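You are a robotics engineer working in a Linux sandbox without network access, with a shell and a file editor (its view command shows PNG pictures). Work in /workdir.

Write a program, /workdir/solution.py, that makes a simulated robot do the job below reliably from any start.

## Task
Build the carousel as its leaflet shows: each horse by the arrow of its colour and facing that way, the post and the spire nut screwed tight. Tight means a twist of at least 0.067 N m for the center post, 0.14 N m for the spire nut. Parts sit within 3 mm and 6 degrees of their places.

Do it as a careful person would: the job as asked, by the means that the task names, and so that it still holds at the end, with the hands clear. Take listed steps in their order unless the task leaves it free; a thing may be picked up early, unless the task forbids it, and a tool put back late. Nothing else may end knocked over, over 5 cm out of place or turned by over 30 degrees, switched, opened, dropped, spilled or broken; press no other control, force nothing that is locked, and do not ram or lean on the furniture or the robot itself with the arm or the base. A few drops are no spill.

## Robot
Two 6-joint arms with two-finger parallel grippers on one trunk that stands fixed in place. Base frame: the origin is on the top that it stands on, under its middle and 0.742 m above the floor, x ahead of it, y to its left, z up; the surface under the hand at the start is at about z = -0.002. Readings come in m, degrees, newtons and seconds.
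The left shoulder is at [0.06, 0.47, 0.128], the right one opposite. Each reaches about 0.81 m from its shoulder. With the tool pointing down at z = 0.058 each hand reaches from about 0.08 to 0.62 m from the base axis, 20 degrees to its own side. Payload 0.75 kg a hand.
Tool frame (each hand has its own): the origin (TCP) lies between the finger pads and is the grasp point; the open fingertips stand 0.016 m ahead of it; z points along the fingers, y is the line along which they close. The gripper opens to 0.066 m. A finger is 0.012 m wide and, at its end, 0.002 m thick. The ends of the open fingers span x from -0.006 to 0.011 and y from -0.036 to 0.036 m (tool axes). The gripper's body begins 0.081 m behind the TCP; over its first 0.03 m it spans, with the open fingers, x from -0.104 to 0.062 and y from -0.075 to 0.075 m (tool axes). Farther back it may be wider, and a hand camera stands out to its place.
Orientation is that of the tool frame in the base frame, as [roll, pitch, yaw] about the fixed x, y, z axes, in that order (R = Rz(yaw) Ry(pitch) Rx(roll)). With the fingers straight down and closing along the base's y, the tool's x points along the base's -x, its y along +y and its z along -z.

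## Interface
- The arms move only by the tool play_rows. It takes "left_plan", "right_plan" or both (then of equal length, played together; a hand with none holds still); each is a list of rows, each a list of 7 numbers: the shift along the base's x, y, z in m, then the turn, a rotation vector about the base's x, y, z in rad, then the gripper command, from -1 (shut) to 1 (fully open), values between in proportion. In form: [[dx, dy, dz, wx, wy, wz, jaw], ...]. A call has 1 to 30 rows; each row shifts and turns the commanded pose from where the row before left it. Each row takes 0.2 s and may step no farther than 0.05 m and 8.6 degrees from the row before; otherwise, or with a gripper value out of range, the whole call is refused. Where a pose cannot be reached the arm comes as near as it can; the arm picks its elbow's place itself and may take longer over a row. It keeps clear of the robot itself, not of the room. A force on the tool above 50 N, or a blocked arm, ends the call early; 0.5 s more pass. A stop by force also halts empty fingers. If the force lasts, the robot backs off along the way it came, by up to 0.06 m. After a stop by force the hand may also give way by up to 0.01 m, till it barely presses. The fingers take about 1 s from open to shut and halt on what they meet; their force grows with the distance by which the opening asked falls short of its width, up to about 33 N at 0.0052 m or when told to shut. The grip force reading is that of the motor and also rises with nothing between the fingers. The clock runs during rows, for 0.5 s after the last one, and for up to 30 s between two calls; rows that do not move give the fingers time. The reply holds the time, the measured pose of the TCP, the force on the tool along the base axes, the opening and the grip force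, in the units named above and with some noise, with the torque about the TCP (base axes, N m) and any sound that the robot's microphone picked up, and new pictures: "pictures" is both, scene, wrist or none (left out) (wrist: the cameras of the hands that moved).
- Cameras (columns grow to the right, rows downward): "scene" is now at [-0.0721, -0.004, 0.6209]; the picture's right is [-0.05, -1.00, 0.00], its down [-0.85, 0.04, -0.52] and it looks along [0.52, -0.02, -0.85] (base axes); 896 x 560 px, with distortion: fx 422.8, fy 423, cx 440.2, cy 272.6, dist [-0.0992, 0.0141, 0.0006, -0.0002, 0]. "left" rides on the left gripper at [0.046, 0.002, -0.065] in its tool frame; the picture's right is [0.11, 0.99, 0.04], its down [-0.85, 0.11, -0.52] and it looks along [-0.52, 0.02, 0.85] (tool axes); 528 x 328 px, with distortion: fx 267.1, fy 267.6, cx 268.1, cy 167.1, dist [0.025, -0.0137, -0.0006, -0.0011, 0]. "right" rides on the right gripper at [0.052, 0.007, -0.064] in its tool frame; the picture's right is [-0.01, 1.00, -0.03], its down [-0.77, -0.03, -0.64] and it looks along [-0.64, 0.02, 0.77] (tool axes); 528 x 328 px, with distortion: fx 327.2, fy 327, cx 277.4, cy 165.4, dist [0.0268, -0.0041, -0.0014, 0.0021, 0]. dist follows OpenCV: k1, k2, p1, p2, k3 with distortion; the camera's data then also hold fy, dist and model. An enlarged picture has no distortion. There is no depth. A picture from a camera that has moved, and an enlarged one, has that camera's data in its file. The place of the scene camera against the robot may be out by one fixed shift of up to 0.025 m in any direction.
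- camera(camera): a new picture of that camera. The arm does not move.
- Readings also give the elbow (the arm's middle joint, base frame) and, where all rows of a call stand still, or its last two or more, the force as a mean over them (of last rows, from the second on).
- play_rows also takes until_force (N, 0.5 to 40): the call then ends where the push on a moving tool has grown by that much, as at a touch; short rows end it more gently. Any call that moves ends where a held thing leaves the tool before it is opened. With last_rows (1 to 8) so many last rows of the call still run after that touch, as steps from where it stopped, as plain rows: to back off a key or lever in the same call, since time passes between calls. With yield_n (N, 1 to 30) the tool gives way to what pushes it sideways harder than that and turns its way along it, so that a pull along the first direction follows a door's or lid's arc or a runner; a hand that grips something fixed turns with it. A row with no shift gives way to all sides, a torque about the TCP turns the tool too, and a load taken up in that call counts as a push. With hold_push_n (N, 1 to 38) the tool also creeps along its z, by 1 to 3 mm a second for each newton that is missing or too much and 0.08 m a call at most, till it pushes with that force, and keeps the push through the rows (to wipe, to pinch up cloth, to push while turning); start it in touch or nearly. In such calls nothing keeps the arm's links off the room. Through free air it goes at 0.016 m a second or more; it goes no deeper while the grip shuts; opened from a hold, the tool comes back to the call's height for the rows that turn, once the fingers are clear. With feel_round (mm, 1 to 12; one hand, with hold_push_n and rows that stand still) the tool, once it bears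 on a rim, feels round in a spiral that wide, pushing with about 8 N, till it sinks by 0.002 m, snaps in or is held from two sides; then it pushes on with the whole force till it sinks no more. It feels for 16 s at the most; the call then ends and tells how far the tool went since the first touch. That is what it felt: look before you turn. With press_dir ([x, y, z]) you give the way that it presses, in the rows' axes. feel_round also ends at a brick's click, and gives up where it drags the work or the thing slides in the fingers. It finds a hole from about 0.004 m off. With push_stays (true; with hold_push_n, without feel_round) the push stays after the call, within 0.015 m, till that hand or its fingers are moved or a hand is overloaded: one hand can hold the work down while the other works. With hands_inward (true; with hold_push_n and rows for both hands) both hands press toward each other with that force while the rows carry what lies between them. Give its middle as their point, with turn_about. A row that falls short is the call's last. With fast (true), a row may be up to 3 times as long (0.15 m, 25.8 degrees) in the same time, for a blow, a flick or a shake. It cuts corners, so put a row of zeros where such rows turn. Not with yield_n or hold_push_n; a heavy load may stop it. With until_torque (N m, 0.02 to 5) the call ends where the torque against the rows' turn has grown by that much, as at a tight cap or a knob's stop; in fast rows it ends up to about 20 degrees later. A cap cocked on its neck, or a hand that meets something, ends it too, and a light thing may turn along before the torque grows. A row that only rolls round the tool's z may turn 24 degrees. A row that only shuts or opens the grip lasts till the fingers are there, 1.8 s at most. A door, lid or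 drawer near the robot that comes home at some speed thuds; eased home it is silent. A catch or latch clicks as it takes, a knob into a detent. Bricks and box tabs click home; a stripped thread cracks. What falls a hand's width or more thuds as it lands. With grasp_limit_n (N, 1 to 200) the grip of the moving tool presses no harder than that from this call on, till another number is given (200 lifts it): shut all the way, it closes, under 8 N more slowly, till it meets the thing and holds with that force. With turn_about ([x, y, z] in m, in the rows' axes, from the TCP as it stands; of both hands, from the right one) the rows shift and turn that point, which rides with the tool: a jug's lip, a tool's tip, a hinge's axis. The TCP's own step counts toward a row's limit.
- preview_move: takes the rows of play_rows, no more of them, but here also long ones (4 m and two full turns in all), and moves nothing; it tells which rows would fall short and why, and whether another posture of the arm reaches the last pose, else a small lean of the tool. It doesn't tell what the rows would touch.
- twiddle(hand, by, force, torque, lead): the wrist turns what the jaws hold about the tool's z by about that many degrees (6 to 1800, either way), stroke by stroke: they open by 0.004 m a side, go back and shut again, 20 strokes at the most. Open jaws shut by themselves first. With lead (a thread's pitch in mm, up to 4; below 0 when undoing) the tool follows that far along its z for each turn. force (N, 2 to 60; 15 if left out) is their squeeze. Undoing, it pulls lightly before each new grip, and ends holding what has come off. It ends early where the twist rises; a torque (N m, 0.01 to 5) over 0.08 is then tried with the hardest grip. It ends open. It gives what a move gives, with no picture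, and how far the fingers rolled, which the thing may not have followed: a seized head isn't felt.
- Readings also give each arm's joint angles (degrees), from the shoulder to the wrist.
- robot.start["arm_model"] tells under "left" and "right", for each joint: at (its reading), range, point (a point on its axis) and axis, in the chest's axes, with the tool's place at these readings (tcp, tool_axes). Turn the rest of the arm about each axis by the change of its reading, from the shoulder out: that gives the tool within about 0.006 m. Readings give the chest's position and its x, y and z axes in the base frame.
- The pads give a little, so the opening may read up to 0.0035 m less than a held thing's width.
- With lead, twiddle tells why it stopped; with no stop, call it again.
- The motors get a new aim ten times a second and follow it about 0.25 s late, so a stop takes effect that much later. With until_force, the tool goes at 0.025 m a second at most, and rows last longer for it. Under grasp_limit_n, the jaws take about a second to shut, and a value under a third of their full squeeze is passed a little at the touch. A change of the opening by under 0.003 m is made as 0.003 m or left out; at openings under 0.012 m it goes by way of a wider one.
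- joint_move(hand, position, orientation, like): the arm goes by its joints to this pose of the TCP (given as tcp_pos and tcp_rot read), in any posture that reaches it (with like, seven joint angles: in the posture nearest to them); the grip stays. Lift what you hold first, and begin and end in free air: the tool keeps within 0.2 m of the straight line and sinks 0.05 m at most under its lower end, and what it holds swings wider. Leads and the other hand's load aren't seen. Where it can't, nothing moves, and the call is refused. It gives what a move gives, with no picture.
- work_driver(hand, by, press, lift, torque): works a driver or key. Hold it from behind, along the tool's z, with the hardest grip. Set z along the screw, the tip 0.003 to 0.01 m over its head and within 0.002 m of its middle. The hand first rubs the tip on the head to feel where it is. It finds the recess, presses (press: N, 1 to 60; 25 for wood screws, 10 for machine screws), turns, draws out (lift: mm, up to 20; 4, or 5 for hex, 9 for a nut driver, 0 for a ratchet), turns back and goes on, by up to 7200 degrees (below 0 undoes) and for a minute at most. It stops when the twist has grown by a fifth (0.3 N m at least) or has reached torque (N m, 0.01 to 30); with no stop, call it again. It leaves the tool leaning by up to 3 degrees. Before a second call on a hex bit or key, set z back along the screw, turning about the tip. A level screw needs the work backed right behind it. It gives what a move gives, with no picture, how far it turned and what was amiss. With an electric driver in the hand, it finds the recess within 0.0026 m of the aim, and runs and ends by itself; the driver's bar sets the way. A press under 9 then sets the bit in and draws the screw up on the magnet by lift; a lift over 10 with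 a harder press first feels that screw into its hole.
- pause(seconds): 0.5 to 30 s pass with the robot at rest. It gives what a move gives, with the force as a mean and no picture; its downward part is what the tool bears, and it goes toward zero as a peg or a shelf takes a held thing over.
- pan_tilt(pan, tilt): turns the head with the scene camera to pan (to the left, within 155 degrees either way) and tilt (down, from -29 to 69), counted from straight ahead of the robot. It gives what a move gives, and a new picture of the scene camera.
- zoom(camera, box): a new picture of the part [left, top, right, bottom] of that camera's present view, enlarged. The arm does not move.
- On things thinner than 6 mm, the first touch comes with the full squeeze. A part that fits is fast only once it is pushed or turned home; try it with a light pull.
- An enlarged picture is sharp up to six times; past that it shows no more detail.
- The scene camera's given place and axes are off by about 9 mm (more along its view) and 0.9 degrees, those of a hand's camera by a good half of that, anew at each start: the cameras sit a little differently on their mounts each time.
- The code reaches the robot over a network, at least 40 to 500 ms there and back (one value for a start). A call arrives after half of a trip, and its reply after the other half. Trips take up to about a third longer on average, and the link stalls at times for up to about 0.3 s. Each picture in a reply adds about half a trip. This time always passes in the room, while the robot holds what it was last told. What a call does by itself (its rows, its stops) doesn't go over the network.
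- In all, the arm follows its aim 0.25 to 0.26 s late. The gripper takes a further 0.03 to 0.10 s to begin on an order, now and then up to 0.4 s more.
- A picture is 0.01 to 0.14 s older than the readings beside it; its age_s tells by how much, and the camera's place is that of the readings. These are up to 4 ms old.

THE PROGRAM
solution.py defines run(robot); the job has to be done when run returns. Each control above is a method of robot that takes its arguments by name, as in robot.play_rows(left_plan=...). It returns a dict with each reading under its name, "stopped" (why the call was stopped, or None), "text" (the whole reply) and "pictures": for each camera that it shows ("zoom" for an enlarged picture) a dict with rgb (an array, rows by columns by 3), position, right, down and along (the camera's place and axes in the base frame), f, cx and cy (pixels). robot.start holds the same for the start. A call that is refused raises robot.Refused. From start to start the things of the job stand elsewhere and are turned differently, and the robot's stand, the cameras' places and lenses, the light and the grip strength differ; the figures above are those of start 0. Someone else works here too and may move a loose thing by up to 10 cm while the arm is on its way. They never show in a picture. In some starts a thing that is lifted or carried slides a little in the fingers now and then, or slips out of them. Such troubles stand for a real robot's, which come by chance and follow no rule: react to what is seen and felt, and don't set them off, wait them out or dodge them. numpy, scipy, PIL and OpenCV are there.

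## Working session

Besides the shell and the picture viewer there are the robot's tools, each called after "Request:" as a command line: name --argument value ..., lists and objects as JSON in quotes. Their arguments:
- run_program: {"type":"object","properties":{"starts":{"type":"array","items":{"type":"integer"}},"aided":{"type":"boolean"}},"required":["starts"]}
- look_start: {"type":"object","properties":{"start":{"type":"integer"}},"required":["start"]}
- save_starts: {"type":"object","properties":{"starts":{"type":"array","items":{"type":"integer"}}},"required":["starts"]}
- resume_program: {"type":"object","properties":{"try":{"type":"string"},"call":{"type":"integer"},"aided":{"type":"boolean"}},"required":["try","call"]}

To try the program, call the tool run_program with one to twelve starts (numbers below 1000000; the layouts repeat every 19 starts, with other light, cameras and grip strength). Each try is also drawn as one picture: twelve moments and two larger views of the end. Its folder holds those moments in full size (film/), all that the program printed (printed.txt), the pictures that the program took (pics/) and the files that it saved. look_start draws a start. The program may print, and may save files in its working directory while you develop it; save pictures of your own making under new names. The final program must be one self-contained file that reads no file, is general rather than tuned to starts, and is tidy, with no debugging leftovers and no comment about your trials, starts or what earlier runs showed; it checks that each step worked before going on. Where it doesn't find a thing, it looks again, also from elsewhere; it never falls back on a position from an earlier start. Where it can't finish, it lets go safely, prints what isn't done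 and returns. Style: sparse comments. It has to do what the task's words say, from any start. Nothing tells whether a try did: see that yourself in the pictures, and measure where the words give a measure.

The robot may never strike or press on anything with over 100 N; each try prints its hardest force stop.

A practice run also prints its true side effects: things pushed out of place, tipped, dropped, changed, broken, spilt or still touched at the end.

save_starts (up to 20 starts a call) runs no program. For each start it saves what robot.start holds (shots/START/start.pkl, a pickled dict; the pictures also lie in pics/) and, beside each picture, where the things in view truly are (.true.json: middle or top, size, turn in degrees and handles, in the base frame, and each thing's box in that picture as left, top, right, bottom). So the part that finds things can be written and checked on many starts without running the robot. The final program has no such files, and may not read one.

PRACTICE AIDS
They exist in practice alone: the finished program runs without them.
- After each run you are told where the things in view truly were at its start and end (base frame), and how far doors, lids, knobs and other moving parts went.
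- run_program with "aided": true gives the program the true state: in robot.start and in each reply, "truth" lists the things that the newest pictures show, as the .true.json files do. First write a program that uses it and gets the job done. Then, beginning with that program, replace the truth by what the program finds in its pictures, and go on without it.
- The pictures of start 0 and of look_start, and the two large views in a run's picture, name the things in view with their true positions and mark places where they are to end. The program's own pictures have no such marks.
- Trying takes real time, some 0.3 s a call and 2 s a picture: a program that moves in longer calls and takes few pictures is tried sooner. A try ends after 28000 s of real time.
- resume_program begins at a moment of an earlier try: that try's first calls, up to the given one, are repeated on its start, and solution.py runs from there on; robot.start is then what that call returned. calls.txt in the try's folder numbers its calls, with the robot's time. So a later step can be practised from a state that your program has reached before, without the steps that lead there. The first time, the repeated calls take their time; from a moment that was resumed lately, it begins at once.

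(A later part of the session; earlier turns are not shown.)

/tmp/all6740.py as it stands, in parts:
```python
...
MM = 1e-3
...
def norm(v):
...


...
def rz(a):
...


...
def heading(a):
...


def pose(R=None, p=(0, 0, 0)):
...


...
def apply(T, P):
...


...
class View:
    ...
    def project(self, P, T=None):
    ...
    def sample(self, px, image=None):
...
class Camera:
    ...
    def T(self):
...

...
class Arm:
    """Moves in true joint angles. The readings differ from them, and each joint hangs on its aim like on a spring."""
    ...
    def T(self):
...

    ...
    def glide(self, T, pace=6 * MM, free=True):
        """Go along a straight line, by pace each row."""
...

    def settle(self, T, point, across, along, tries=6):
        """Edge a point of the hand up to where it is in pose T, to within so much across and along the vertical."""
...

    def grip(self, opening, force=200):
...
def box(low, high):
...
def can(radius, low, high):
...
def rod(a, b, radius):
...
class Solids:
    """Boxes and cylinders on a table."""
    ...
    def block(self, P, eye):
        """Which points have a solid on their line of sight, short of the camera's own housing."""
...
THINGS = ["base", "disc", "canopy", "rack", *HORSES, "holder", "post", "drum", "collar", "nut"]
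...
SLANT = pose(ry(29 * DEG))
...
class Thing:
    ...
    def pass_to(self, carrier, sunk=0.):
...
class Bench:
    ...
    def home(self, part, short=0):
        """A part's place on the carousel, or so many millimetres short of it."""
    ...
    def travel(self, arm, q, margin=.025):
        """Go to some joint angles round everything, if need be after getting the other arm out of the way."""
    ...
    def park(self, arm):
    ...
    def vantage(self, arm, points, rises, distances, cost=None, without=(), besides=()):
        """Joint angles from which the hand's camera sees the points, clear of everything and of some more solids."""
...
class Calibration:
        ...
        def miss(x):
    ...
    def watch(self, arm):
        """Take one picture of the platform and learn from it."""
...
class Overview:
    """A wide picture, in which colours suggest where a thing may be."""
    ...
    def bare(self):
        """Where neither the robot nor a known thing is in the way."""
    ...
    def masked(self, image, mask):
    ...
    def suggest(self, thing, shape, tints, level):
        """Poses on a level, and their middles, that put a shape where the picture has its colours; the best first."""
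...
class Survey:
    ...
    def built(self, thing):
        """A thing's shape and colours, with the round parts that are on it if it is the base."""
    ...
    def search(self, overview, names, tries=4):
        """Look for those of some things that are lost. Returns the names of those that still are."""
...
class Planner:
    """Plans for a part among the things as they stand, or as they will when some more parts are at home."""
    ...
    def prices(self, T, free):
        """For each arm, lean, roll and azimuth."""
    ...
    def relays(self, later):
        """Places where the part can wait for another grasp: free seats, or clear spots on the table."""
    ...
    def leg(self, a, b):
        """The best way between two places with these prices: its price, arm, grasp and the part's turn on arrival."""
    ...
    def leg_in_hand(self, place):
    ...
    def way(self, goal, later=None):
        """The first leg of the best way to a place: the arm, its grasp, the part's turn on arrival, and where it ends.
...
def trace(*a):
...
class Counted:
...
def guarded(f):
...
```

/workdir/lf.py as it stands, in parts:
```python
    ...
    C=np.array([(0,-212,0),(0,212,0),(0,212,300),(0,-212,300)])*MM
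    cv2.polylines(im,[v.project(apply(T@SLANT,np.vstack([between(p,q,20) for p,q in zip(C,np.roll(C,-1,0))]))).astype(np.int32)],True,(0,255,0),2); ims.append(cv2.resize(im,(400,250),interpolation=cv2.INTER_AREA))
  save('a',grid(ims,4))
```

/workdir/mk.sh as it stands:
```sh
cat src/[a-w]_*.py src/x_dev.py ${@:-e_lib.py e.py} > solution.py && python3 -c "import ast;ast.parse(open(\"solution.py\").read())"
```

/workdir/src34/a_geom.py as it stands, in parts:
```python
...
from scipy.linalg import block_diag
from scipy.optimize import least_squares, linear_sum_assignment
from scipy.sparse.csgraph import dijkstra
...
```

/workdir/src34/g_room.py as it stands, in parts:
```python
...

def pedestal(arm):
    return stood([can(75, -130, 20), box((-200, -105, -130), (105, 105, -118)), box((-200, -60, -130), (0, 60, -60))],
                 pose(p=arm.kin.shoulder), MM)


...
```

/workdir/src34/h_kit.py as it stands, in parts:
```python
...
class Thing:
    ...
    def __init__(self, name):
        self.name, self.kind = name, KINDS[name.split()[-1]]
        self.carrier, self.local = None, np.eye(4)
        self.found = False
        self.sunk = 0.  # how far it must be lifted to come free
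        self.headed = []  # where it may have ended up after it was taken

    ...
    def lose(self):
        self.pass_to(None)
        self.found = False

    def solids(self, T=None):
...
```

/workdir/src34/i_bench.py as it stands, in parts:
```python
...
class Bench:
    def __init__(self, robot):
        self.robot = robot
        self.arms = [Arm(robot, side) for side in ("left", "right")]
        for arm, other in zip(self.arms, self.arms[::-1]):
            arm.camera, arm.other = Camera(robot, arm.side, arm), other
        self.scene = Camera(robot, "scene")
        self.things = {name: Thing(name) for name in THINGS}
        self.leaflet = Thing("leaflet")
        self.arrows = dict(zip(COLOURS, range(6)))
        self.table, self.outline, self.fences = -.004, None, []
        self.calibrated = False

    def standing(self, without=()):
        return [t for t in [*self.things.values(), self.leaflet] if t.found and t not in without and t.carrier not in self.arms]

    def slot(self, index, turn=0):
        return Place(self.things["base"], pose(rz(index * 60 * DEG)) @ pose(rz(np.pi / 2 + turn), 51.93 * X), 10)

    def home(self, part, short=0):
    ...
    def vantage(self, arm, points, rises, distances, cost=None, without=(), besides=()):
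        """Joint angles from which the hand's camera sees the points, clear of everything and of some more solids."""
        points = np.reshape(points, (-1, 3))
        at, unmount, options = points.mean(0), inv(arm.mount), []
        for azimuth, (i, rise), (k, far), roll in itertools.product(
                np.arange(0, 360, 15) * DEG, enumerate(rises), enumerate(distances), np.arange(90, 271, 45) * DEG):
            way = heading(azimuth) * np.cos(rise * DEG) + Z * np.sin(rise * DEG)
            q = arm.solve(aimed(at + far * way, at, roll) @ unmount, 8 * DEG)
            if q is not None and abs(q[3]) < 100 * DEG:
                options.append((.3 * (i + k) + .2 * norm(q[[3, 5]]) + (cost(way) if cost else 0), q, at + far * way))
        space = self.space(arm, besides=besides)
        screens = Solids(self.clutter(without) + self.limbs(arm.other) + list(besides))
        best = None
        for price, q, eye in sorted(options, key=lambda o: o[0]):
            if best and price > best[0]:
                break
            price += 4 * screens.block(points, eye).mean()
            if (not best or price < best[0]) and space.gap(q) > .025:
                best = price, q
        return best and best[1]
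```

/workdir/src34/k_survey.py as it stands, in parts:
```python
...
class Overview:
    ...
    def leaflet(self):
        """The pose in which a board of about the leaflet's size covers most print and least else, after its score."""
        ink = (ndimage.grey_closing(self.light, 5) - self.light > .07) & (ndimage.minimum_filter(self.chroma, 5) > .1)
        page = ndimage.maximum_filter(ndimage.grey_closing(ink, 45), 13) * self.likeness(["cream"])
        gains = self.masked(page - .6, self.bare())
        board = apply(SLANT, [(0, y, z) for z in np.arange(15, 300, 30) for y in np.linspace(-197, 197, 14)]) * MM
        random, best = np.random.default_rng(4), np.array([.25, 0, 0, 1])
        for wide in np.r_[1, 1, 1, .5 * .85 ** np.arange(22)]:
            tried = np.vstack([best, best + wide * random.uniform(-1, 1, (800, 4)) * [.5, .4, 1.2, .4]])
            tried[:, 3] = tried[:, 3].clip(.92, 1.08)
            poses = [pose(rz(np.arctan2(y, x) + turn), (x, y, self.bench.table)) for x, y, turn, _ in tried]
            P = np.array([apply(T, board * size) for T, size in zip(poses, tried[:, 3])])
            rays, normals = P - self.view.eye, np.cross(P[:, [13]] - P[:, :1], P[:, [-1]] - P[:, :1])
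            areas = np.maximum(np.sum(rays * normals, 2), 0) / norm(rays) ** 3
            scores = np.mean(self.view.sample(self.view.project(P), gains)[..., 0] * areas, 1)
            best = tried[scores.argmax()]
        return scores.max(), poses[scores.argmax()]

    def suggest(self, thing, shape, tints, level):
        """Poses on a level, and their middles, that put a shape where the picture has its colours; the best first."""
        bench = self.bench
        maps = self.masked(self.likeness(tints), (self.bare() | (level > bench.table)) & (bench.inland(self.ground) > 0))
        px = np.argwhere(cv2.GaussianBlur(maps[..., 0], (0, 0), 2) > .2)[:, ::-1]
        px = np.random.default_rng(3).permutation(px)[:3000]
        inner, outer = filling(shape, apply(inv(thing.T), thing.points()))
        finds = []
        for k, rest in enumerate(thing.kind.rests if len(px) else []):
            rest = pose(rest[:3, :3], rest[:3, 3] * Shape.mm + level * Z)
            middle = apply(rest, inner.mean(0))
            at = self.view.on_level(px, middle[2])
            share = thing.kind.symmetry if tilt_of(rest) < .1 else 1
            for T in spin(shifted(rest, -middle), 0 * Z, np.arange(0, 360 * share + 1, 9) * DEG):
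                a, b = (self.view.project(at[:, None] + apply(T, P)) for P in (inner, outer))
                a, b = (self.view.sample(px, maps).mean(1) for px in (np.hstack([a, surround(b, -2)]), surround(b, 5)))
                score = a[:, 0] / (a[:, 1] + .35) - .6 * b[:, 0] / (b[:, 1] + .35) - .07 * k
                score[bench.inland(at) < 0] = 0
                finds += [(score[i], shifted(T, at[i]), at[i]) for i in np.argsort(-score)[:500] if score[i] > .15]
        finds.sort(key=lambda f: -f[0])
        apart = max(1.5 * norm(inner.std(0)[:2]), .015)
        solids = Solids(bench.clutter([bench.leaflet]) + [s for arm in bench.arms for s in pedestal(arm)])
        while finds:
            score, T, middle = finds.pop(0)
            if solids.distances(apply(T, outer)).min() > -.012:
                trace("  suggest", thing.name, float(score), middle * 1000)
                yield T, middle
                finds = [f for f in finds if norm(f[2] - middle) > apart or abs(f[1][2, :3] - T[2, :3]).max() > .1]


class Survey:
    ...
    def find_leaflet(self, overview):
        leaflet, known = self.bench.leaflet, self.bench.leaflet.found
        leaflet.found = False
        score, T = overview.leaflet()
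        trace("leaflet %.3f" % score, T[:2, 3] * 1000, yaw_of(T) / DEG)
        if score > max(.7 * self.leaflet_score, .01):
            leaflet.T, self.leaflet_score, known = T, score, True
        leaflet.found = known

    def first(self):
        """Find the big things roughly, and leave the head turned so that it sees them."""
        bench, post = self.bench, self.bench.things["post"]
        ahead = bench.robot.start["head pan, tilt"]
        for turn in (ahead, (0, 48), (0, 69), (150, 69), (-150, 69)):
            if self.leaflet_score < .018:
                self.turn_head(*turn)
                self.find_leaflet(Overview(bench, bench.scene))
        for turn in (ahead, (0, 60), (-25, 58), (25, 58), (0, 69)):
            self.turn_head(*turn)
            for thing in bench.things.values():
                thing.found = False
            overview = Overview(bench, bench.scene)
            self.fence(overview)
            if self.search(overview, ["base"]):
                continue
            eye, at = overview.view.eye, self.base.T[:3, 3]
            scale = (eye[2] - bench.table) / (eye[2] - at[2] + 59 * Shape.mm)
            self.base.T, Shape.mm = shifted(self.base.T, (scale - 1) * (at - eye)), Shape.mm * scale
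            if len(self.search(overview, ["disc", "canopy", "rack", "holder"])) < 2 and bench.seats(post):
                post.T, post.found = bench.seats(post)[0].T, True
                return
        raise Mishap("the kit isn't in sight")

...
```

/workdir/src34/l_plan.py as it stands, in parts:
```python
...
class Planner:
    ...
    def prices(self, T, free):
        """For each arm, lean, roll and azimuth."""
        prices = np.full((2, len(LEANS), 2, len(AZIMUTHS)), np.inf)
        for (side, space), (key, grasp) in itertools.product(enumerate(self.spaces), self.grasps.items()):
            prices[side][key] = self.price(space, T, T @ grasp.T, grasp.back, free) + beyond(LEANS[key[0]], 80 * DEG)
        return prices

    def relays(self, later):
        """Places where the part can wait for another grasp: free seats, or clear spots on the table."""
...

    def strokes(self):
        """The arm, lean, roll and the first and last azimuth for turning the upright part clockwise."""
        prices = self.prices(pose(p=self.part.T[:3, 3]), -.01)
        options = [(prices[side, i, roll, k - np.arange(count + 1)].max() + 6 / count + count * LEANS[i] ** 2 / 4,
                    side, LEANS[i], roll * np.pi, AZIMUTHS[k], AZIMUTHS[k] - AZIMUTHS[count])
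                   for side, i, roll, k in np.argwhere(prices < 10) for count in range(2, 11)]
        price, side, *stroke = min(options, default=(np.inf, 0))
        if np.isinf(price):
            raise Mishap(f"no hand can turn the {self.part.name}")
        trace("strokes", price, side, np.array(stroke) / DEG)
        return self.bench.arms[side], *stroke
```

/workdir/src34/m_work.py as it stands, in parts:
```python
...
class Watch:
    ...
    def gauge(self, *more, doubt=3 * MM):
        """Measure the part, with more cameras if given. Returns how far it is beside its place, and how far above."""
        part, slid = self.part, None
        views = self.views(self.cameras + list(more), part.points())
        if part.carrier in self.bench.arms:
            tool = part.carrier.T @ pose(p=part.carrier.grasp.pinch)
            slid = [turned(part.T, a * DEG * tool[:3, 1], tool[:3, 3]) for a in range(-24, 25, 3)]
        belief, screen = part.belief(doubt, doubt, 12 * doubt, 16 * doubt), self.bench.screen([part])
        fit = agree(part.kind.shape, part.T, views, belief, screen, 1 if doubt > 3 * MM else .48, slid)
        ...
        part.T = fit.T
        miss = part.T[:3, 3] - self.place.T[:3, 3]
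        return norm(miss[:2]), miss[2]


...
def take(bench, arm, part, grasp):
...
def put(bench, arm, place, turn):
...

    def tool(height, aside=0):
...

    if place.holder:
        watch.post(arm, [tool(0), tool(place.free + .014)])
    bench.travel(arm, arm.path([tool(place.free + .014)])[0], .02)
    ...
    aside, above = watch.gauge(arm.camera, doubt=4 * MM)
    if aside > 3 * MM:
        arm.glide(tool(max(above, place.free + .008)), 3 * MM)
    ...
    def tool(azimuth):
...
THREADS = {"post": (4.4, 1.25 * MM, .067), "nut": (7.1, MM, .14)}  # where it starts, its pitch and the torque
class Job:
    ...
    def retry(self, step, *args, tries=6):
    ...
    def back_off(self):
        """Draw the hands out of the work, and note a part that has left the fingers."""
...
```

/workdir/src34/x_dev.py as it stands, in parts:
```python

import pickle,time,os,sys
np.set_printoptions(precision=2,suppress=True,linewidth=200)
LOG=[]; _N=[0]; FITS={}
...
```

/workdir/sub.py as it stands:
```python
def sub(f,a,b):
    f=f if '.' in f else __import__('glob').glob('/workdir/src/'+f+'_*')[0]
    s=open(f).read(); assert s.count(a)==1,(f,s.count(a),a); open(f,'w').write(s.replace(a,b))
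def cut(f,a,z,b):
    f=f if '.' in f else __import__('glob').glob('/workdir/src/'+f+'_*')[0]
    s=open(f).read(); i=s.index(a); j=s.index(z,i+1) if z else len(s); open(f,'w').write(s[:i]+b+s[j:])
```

View /workdir/v/a.png

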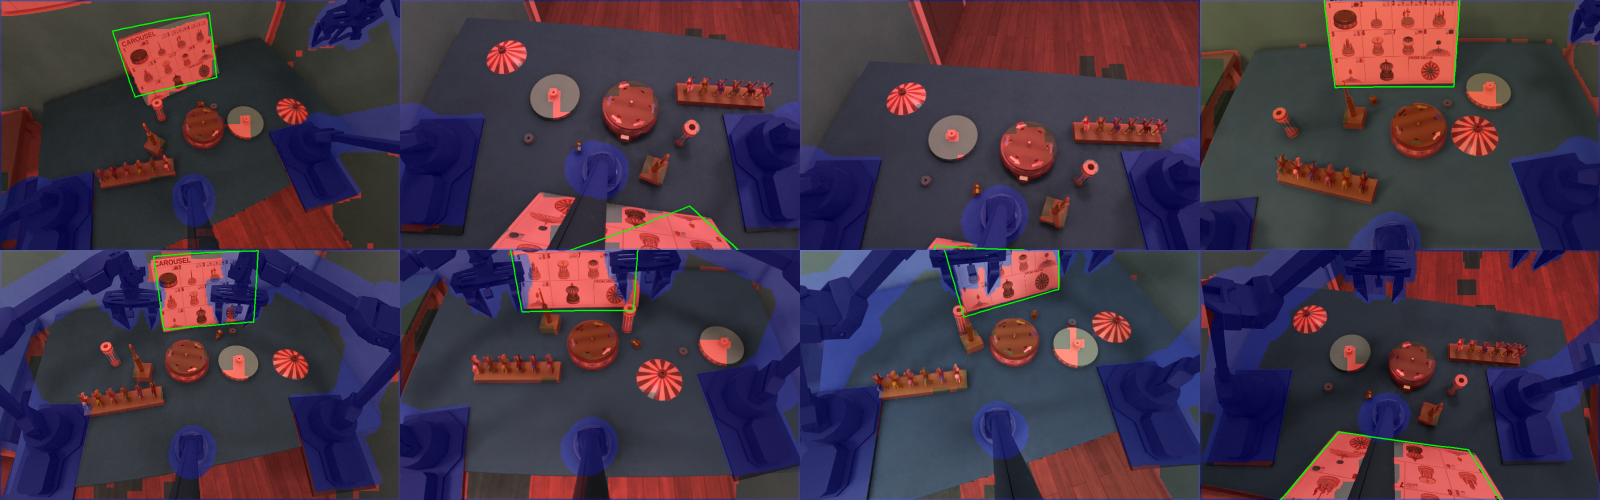

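```bash
cd /workdir && cat > t.py <<'E'
from sub import *
cut('k','''        board = apply(SLANT''','''    def suggest(''','''        board = apply(SLANT, [(0, y, z) for z in np.arange(10, 300, 20) for y in np.linspace(-201, 201, 20)]) * MM

        def place(x, y, turn):
            return pose(rz(np.arctan2(y, x) + turn), (x, y, self.bench.table))

        def loss(tried):
            P = np.array([apply(place(*at), board * size) for *at, size in tried.T])
            rays, normals = P - self.view.eye, np.cross(P[:, [19]] - P[:, :1], P[:, [-1]] - P[:, :1])
            areas = np.maximum(np.sum(rays * normals, 2), 0) / norm(rays) ** 3
            return -np.mean(self.view.sample(self.view.project(P), gains)[..., 0] * areas, 1)

        best = differential_evolution(loss, [(-.3, .8), (-.45, .45), (-1.2, 1.2), (.95, 1.05)], "randtobest1bin", 80, 120,
                                      tol=.002, seed=0, polish=False, updating="deferred", vectorized=True)
        return -best.fun, place(*best.x[:3])

''')
sub('a','import least_squares, linear','import differential_evolution, linear')
sub('x','import pickle,time,os,sys','import pickle,time,os,sys\nfrom scipy.optimize import least_squares')
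E
python3 t.py; time python3 lf.py 34,2,80 34,33,9 34,33,5 34,9,80 0 5 8 14 33 52 1 2 3 4 6 7 10 11 12 13 15 16 17 18
```

```text
Traceback (most recent call last):
  File "/workdir/lf.py", line 20, in <module>
    sc,T=o.leaflet(); tr=f.things['leaflet']; v=o.view
         ~~~~~~~~~^^
  File "/tmp/all6763.py", line 1452, in leaflet
    best = differential_evolution(loss, [(-.3, .8), (-.45, .45), (-1.2, 1.2), (.95, 1.05)], "randtobest1bin", 80, 120,
ValueError: Please select a valid mutation strategy

real	0m1.027s
user	0m1.049s
sys	0m0.108s
```

View /workdir/v/a.png

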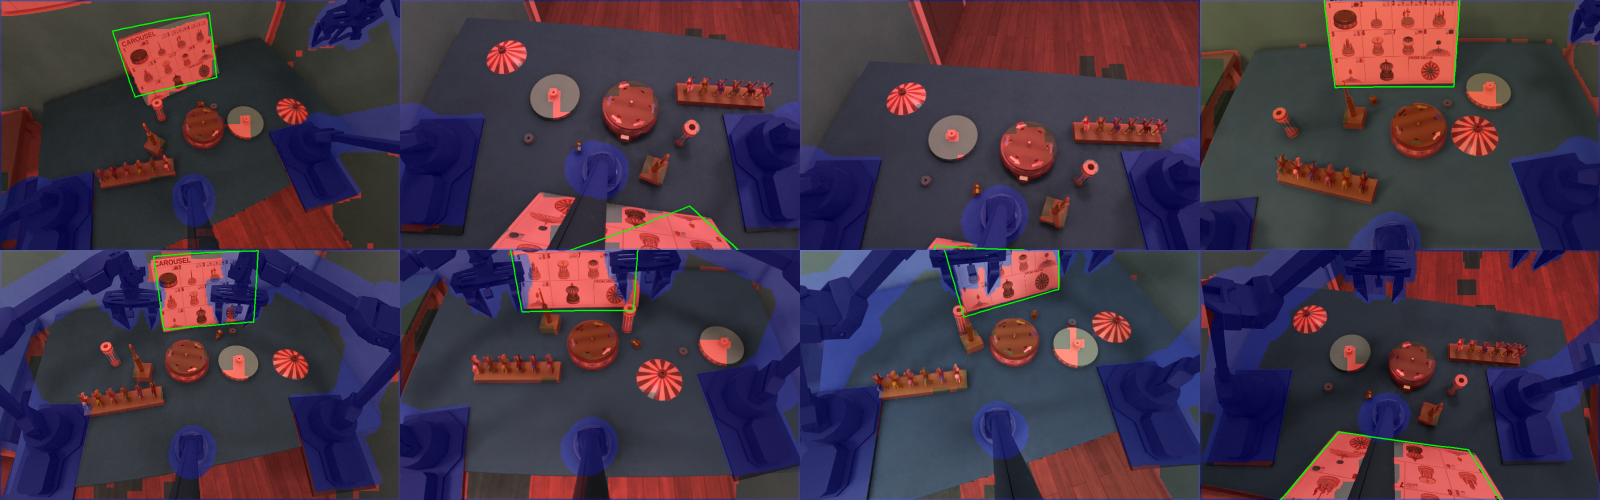

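```bash
cd /workdir && python3 - <<'E'
from sub import *
sub('k','''"randtobest1bin", 80, 120,
                                      tol=.002, seed=0,''','''maxiter=80, popsize=120,
                                      tol=.002, seed=0,''')
E
sed -i 's/(400,250)/(272,170)/; s/grid(ims,4)/grid(ims,6)/' lf.py; time python3 lf.py 34,2,80 34,33,9 34,33,5 34,9,80 0 5 8 14 33 52 1 2 3 4 6 7 10 11 12 13 15 16 17 18
```

```text
34,2,80 0.043 [12 18 -4] | 34,33,9 0.016 [199 -51  71] | 34,33,5 0.002 [187 -58 -67] | 34,9,80 0.050 [ -4 -15  -2] | 0 0.028 [-4 -8 -1] | 5 0.029 [-5 -4  0] | 8 0.020 [-3 -1  1] | 14 0.029 None | 33 0.002 None | 52 0.026 None | 1 0.025 [-6  1  0] | 2 0.018 [-2  4  2] | 3 0.039 [ 1 -2  0] | 4 0.047 [-7  3  1] | 6 0.034 [-2  5  0] | 7 0.024 [1 2 0] | 10 0.024 [-2  8 -1] | 11 0.033 [-6 -3  0] | 12 0.052 None | 13 0.023 [-1 17 -8] | 15 0.053 None | 16 0.031 [ 10 -10   4] | 17 0.039 [-5  6  0] | 18 0.035 [-2 -3  0] | 
real	1m0.742s
user	1m1.614s
sys	0m0.873s
```

```bash
cd /workdir && python3 - <<'E'
from sub import *
sub('k','''        gains = self.masked(page - .6, self.bare())
''','''        neck = Solids([rod(*NECK, .015)])
        gains = self.masked(page - .6, self.bare() & ~np.array([neck.block(P, self.view.eye) for P in self.ground]))
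''')
cut('g','MAST = ','''

def pedestal''','''NECK = np.array([(-.055, 0, .35), (-.1, 0, .6)])
MAST = [can(.065, 0, .05), rod(.01 * X, NECK[0], .03)]
HEAD = [rod(*NECK, .03), box((-.17, -.07, .55), (-.03, .07, .68))]
''')
sub('k','(ahead, (0, 48), (0, 69), (150, 69), (-150, 69))','(ahead, (0, 48), (0, 69), (60, 69), (-60, 69))')
E
sed -i 's/(272,170)/(400,250)/; s/grid(ims,6)/grid(ims,4)/' lf.py; python3 lf.py 34,2,80 34,33,9 14 52
```

```text
34,2,80 0.043 [12 18 -4] | 34,33,9 0.016 [191 -49  73] | 14 0.029 None | 52 0.023 None | 
```

View /workdir/v/a.png

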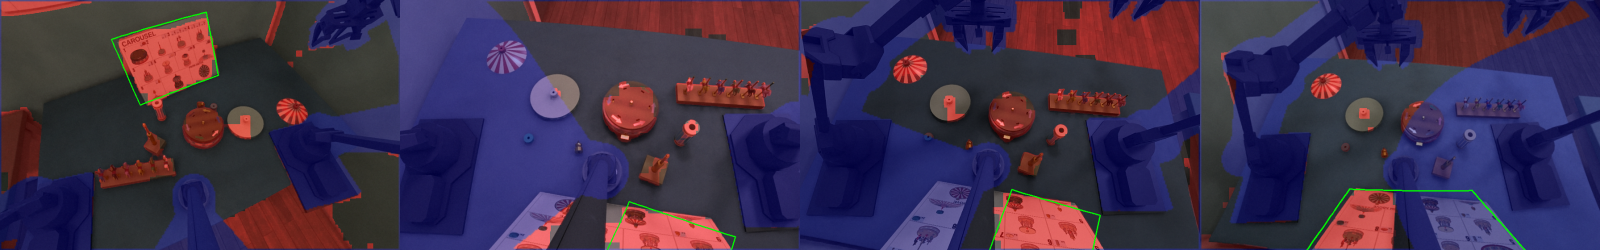

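```bash
cd /workdir && python3 - <<'E'
from sub import *
cut('k','''        neck = Solids''','''        board = ''','''        gains = self.masked(page ** 3 - .33, self.bare())
''')
sub('k','leaflet_score < .018','leaflet_score < .035')
sub('k','self.leaflet_score, .01)','self.leaflet_score, .015)')
E
sed -i 's/(400,250)/(272,170)/; s/grid(ims,4)/grid(ims,6)/' lf.py; time python3 lf.py 34,2,80 34,33,9 34,33,5 34,9,80 0 5 8 14 33 52 1 2 3 4 6 7 10 11 12 13 15 16 17 18
```

```text
34,2,80 0.078 [7 2 1] | 34,33,9 0.040 [  1 -14   2] | 34,33,5 0.004 [188 -60 -67] | 34,9,80 0.083 [ -2 -14  -2] | 0 0.049 [-5 -9  0] | 5 0.047 [-4 -4  0] | 8 0.034 [-5 12  0] | 14 0.077 None | 33 0.004 None | 52 0.070 None | 1 0.040 [-6  2  0] | 2 0.032 [2 0 4] | 3 0.065 [ 1 -2  0] | 4 0.079 [ -8 -10   1] | 6 0.056 [-2  5  0] | 7 0.038 [1 2 0] | 10 0.040 [-1  8 -1] | 11 0.054 [-5 -3  0] | 12 0.086 None | 13 0.037 [-15  35 -11] | 15 0.089 None | 16 0.053 [-2 -1  1] | 17 0.064 [-4  6  1] | 18 0.058 [10 14  5] | 
real	0m53.354s
user	0m54.194s
sys	0m0.843s
```

View /workdir/v/a.png

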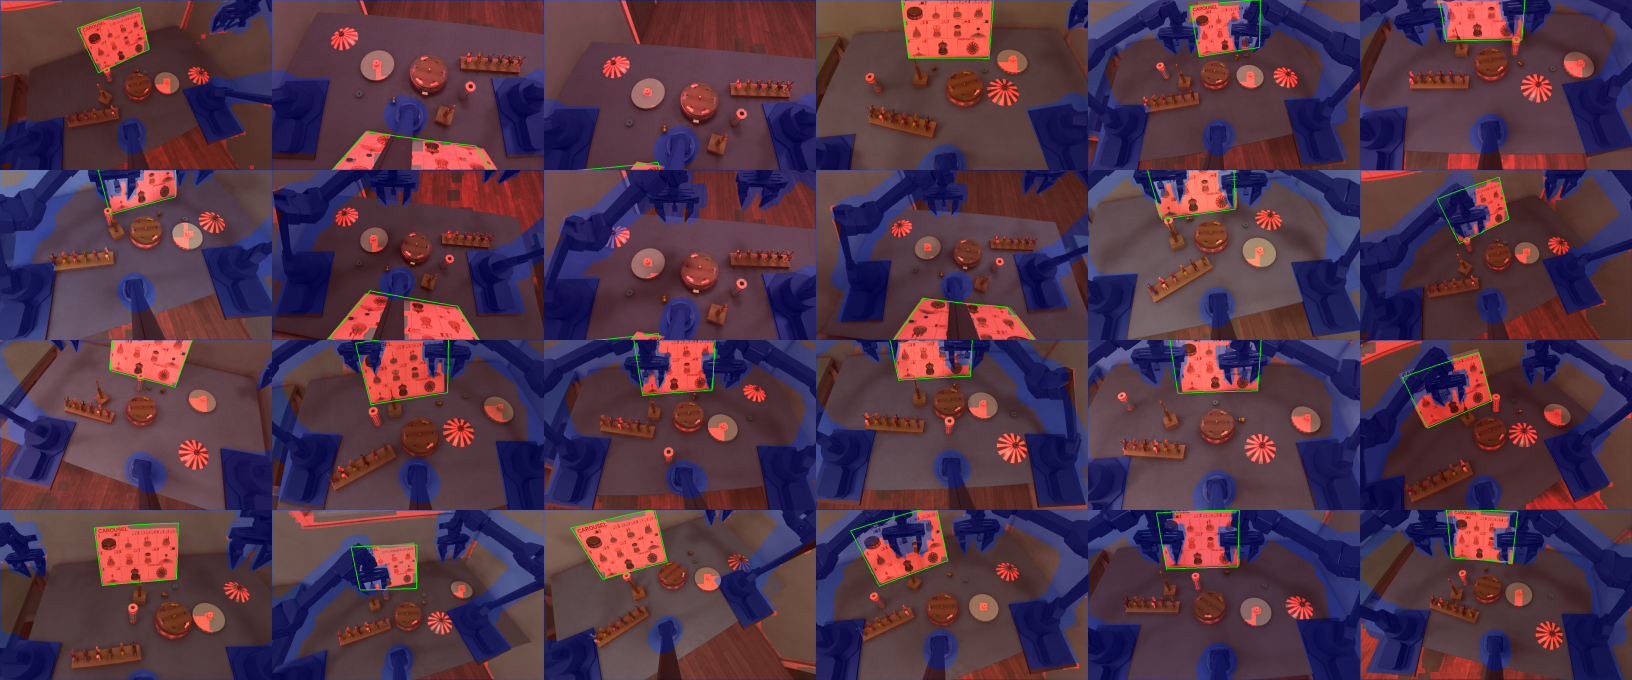

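```bash
cd /workdir && sed -n '/def refresh/,$p' src/k_survey.py && sed -n '/the job/,$p' src/m_work.py && python3 lg.py 34 9 300 345 && python3 lg.py 34 33 352 430
```

```text
    def refresh(self, needed, doubted=()):
        """With the arms drawn back, see what has changed, and find it again."""
        bench = self.bench
        for arm in bench.arms:
            bench.park(arm)
        overview = Overview(bench, bench.scene)
        if self.before is None:
            self.fence(overview)
            self.find_leaflet(overview)
        else:
            changed = (norm(cv2.GaussianBlur(overview.tints - self.before, (0, 0), 1)) > .2).astype(np.float32)
            for thing in bench.standing():
                P = apply(thing.T, np.vstack(filling(thing.kind.shape, apply(inv(thing.T), thing.points()))))
                share = overview.view.sample(overview.view.project(P), changed).mean()
                if thing is bench.leaflet:
                    if share > .1:
                        self.find_leaflet(overview)
                elif (share > .05 or thing in doubted) and (thing.carrier or thing).found and not self.covered(thing):
                    if not self.recheck(thing):
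                        thing.lose()
        self.before = overview.tints
        self.search(overview, THINGS)
        for spot in [t.T[:3, 3] for t in needed if not t.found and t.T[:3, 3].any()] + [(x, y, 0) for x in (.4, .18) for y in (0, .3, -.3)]:
            for arm in sorted(bench.arms, key=lambda a: norm(a.kin.shoulder - spot)):
                q = None if all(t.found for t in needed) else bench.vantage(arm, [*spot[:2], .07], (80, 60, 45), (.3, .36))
                if q is not None and not arm.load:
                    arm.grip(Arm.OPEN)
                    bench.travel(arm, q, .04)
                    self.search(Overview(bench, arm.camera), THINGS, 2)
                    bench.park(arm)
        for thing in needed:
            if not thing.found:
                raise Mishap(f"the {thing.name} isn't to be found")
# ---------------------------------------------------------------- the job

STEPS = ["post", *HORSES, *STACK]
THREADS = {"post": (4.4, 1.25 * MM, .067), "nut": (7.1, MM, .14)}  # where it starts, its pitch and the torque


class Job:
    def __init__(self, robot):
        self.bench = Bench(robot)
        self.survey = Survey(self.bench)
        self.troubles = Mishap, robot.Refused
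        self.base, self.parts = self.bench.things["base"], [self.bench.things[name] for name in STEPS]
        self.tight = set()

    def retry(self, step, *args, tries=6):
        for attempt in range(tries):
            try:
                return step(*args)
            except self.troubles as trouble:
                trace("MISHAP", trouble)
                self.back_off()
                if attempt == tries - 1:
                    raise
                print(f"Trying again: {trouble}.")

    def back_off(self):
        """Draw the hands out of the work, and note a part that has left the fingers."""
        for arm in self.bench.arms:
            arm.grip(arm.opening)
            part = arm.load
            if part and arm.gap < part.kind.width * Shape.mm / 3:
                part.lose()
                arm.load = None
                arm.grip(part.kind.opening)
            if arm.grasp:
                T = shifted(arm.T, (part.sunk + .012) * Z) if arm.load else arm.T @ arm.grasp.back
                if arm.solve(T, 0) is not None:
                    arm.glide(T, 3 * MM, free=False)
            if arm.load:
                part.sunk = 0.
            else:
                arm.grasp = None

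    def prepare(self):
        bench = self.bench
        for arm in bench.arms:
            bench.park(arm)
        self.survey.first()
        rough, calibration = self.base.T, Calibration(bench)
        for arm in bench.arms:
            calibration.run(arm)
            bench.park(arm)
        places = linear_sum_assignment(calibration.colours.T)[1]
        bench.arrows = dict(zip(COLOURS, (places - places[0]) % 6))
        self.base.T = self.base.T @ pose(rz(places[0] * 60 * DEG))
        self.survey.register(rough)

    def carry(self, part, leg):
        if not leg:
            raise Mishap(f"no hand can bring the {part.name} to its place")
        arm, grasp, turn, place = leg
        if not arm.load:
            take(self.bench, arm, part, grasp)
        put(self.bench, arm, place, turn)

    def set_aside(self, part):
        """If it can be done now, move a part that would be hard to get at beside the finished carousel."""
        bench = self.bench
        self.survey.refresh([self.base, part], [part])
        goal, later = bench.home(part, 7), Planner(bench, part, self.parts[:self.parts.index(part)])
        leg = Planner(bench, part).way(goal, later)
        if leg and leg[-1] is not goal:
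            self.carry(part, leg)

    def install(self, part):
        bench = self.bench
        start, *thread = THREADS.get(part.name, [0])
        for _ in range(4):
            self.survey.refresh([self.base, part], [self.base, part.carrier, part])
            if not bench.home(part).holds(part, (start + 2.5) * MM):
                part.headed = [bench.home(part, start)]
                self.carry(part, Planner(bench, part).way(*part.headed))
            if bench.home(part).holds(part, (start + 2.5) * MM):
                if thread:
                    screw(bench, part, *thread)
                    self.tight.add(part)
                return
        raise Mishap(f"the {part.name} doesn't sit right")

    def undone(self):
        return [p for p in self.parts if not self.bench.home(p).holds(p) or (p.name in THREADS and p not in self.tight)]

    def build(self):
        self.retry(self.prepare, tries=3)
        checkpoint(self, "cal")
        self.survey.refresh([]); compare(self.bench)
        self.go_on()

    def go_on(self):
        for _ in range(2 * len(STEPS)):
            if not self.undone():
                self.survey.refresh([self.base], self.parts + [self.base])
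                if not self.undone():
                    return
            part = self.undone()[0]
            for small in self.parts[-2:] if part.name in ("post", HORSES[0], "disc") else ():
                self.retry(self.set_aside, small)
            self.retry(self.install, part)
            checkpoint(self, part.name.split()[0])
##034_start9
c300 screwed [2.08 1.57 1.06 0.6 0.04 0.04] ==c300 post t 656 cpu 91
c309 plan collar 0.34 right lean 10 
c311 plan nut 15.05 left lean 120 relay loc#140 85/89(-0 -0 2 0 -0 1) gap22.1 g#141 72/85(.6 1.6 14.7) t99.4
c335 plan green horse 0.50 left lean 30  loc#147 57/60(2 0 1 0 -0 -1) gap2.6
##034_start33 g#149 62/64/65(-.1 -.0 -.4) ==c352 pink t 797 cpu 125
c360 plan black horse 0.00 right lean 0  loc#155 70/65(1 1 2 -1 -1 -0) gap2.7 g#158 60/60/61(-1.2 -.8 23.9) g#160 53/56/60(.3 .9 9.2) g#162 55/60/63(-.5 1.6 9.6) g#164 50/59/51(-.6 2.1 9.7) g#166 51/60/50(-.5 3.1 9.8) g#168 54/60/54(-1.3 1.3 9.8) g#170 51/54/48(.3 .4 5.4) g#172 51/62(.2 .2 2.3) g#174 57/61(.2 .4 .1) g#176 60/63/62(.0 .4 .1) ==c430 black t 935 cpu 138
```

```bash
cd /workdir && cat > t.py <<'E'
from sub import *
cut('k','''        for spot in [t.T[:3, 3] for t in needed''','''        for thing in needed:''','''        self.look_closer([t for t in bench.things.values() if not t.found and (t in needed or not t.sought)])
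''')
sub('k','''    def refresh(self''','''    def look_closer(self, lost):
        """Search with the hands' cameras, first where the things were last."""
        bench = self.bench
        spots = [t.last for t in lost if t.last is not None] + [np.array([x, y, 0]) for x in (.4, .18) for y in (0, .3, -.3)]
        for spot in spots:
            for arm in sorted(bench.arms, key=lambda a: norm(a.kin.shoulder - spot)):
                if not arm.load and not all(t.found for t in lost):
                    q = bench.vantage(arm, [*spot[:2], bench.table + .03], (80, 60, 45), (.33, .39))
                    if q is not None:
                        arm.grip(Arm.OPEN)
                        bench.travel(arm, q, .04)
                        self.search(Overview(bench, arm.camera), THINGS, 3)
                        bench.park(arm)
        for thing in lost:
            thing.sought = True

    def refresh(self''')
sub('h','''        self.found = False
        self.sunk = 0.''','''        self.found, self.sought, self.last = False, False, None
        self.sunk = 0.''')
sub('h','''        self.pass_to(None)
        self.found = False
''','''        self.pass_to(None)
        self.found, self.sought, self.last = False, False, self.T[:3, 3]
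''')
sub('i','''        self.calibrated = False

''','''        self.calibrated = False
        self.failures, self.random = 0, np.random.default_rng(5)

    def whim(self, *size):
        """Random extra prices, so that a step that failed is tried in another way."""
        return .6 * self.failures * self.random.random(size)

''')
sub('i','''                options.append((.3 * (i + k) + .2 * norm(q[[3, 5]]) + (cost(way) if cost else 0), q, at + far * way))
''','''                price = .3 * (i + k) + .2 * norm(q[[3, 5]]) + self.whim() + (cost(way) if cost else 0)
                options.append((price, q, at + far * way))
''')
sub('l','''        return prices

''','''        return prices + self.bench.whim(*prices.shape)

''')
sub('m','''        """Measure the part, with more cameras if given. Returns how far it is beside its place, and how far above."""''',
'''        """Measure the part, with more cameras if given. Returns its shift beside its place, and its height above."""''')
sub('m','''        return norm(miss[:2]), miss[2]''','''        return miss * [1, 1, 0], miss[2]''')
cut('m','''    if aside > 3 * MM:''','''    else:
        if place.holder:''','''    if norm(aside) > 3 * MM:
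        arm.glide(tool(max(above, place.free + .008)), 3 * MM)
    drifts = [0 * Z]
    for attempt in range(12 * bool(place.holder)):
        part.sunk = place.free - place.entry + 6 * MM
        guess = .7 * MM * heading(2.4 * attempt) * (attempt > 4) - np.mean(drifts, 0)
        if norm(aside) > .5 * MM or attempt % 2 == 0:
            arm.glide(tool(place.entry + 3.5 * MM, guess), 3 * MM, free=above > place.free + 5 * MM)
            arm.settle(tool(place.entry + 3.5 * MM, guess), part.local[:3, 3], .6 * MM, 2 * MM)
        arm.glide(tool(max(place.entry - 6 * MM, -2.5 * MM), guess), 2 * MM, free=False)
        aside, above = watch.gauge(arm.camera)
        if above < max(place.entry - 2.5 * MM, .7 * place.entry) and norm(aside) < 3 * MM:
            break
        drifts.append(np.clip(aside - guess, -2.5 * MM, 2.5 * MM))
''')
cut('m','''    def retry(''','''    def back_off''','''    def retry(self, step, *args, tries=6):
        for attempt in range(tries):
            self.bench.failures = attempt
            try:
                if attempt:
                    self.back_off()
                return step(*args)
            except self.troubles as trouble:
                trace("MISHAP", trouble)
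                if attempt == tries - 1:
                    raise
                print(f"Trying again: {trouble}.")

''')
sub('m','''            take(self.bench, arm, part, grasp)
''','''            take(self.bench, arm, part, grasp)
        part.headed = [self.start(part)]
''')
sub('m','''    def carry(self''','''    def start(self, part):
        """Where a part is let go: at home, or at the start of its thread."""
        return self.bench.home(part, THREADS.get(part.name, [0])[0])

    def carry(self''')
sub('m','goal, later = bench.home(part, 7),','goal, later = self.start(part),')
sub('m','''                part.headed = [bench.home(part, start)]
                self.carry(part, Planner(bench, part).way(*part.headed))
''','''                self.carry(part, Planner(bench, part).way(self.start(part)))
''')
open('src/m_work.py','a').write('''
    def clear_hands(self):
        """Set down what a hand still holds, and draw both back."""
        self.back_off()
        for arm in self.bench.arms:
            if arm.load:
                self.carry(arm.load, Planner(self.bench, arm.load).refuge())
        for arm in self.bench.arms:
            self.bench.park(arm)

    def attempt(self, *steps):
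        for step in steps:
            try:
                step()
            except self.troubles as trouble:
                print(f"Giving up: {trouble}.")
        undone = ", ".join(part.name for part in self.undone())
        print(f"Not done: {undone}." if undone else "The carousel is built.")
''')
sub('l','''    def strokes(self''','''    def refuge(self):
        """The best leg to anywhere that the held part can be left."""
        legs = [(*self.leg_in_hand(place), place) for place in self.relays(self)]
        price, *leg = min(legs, key=lambda leg: leg[0] + 3 * self.bench.whim(), default=[np.inf])
        return leg if price < np.inf else None

    def strokes(self''')
E
python3 t.py; cat > e.py <<'E'
def run(robot):
    j=Job(Counted(robot))
    guarded(lambda:j.attempt(j.build,lambda:j.retry(j.clear_hands)))
E
sh mk.sh; python3 undef.py | grep -v "unused local"; cp -r src src35
```

```text
once: ['__getattr__', 'restore', 'least_squares', 'persistent_id', 'fill_truth', 'io']
```

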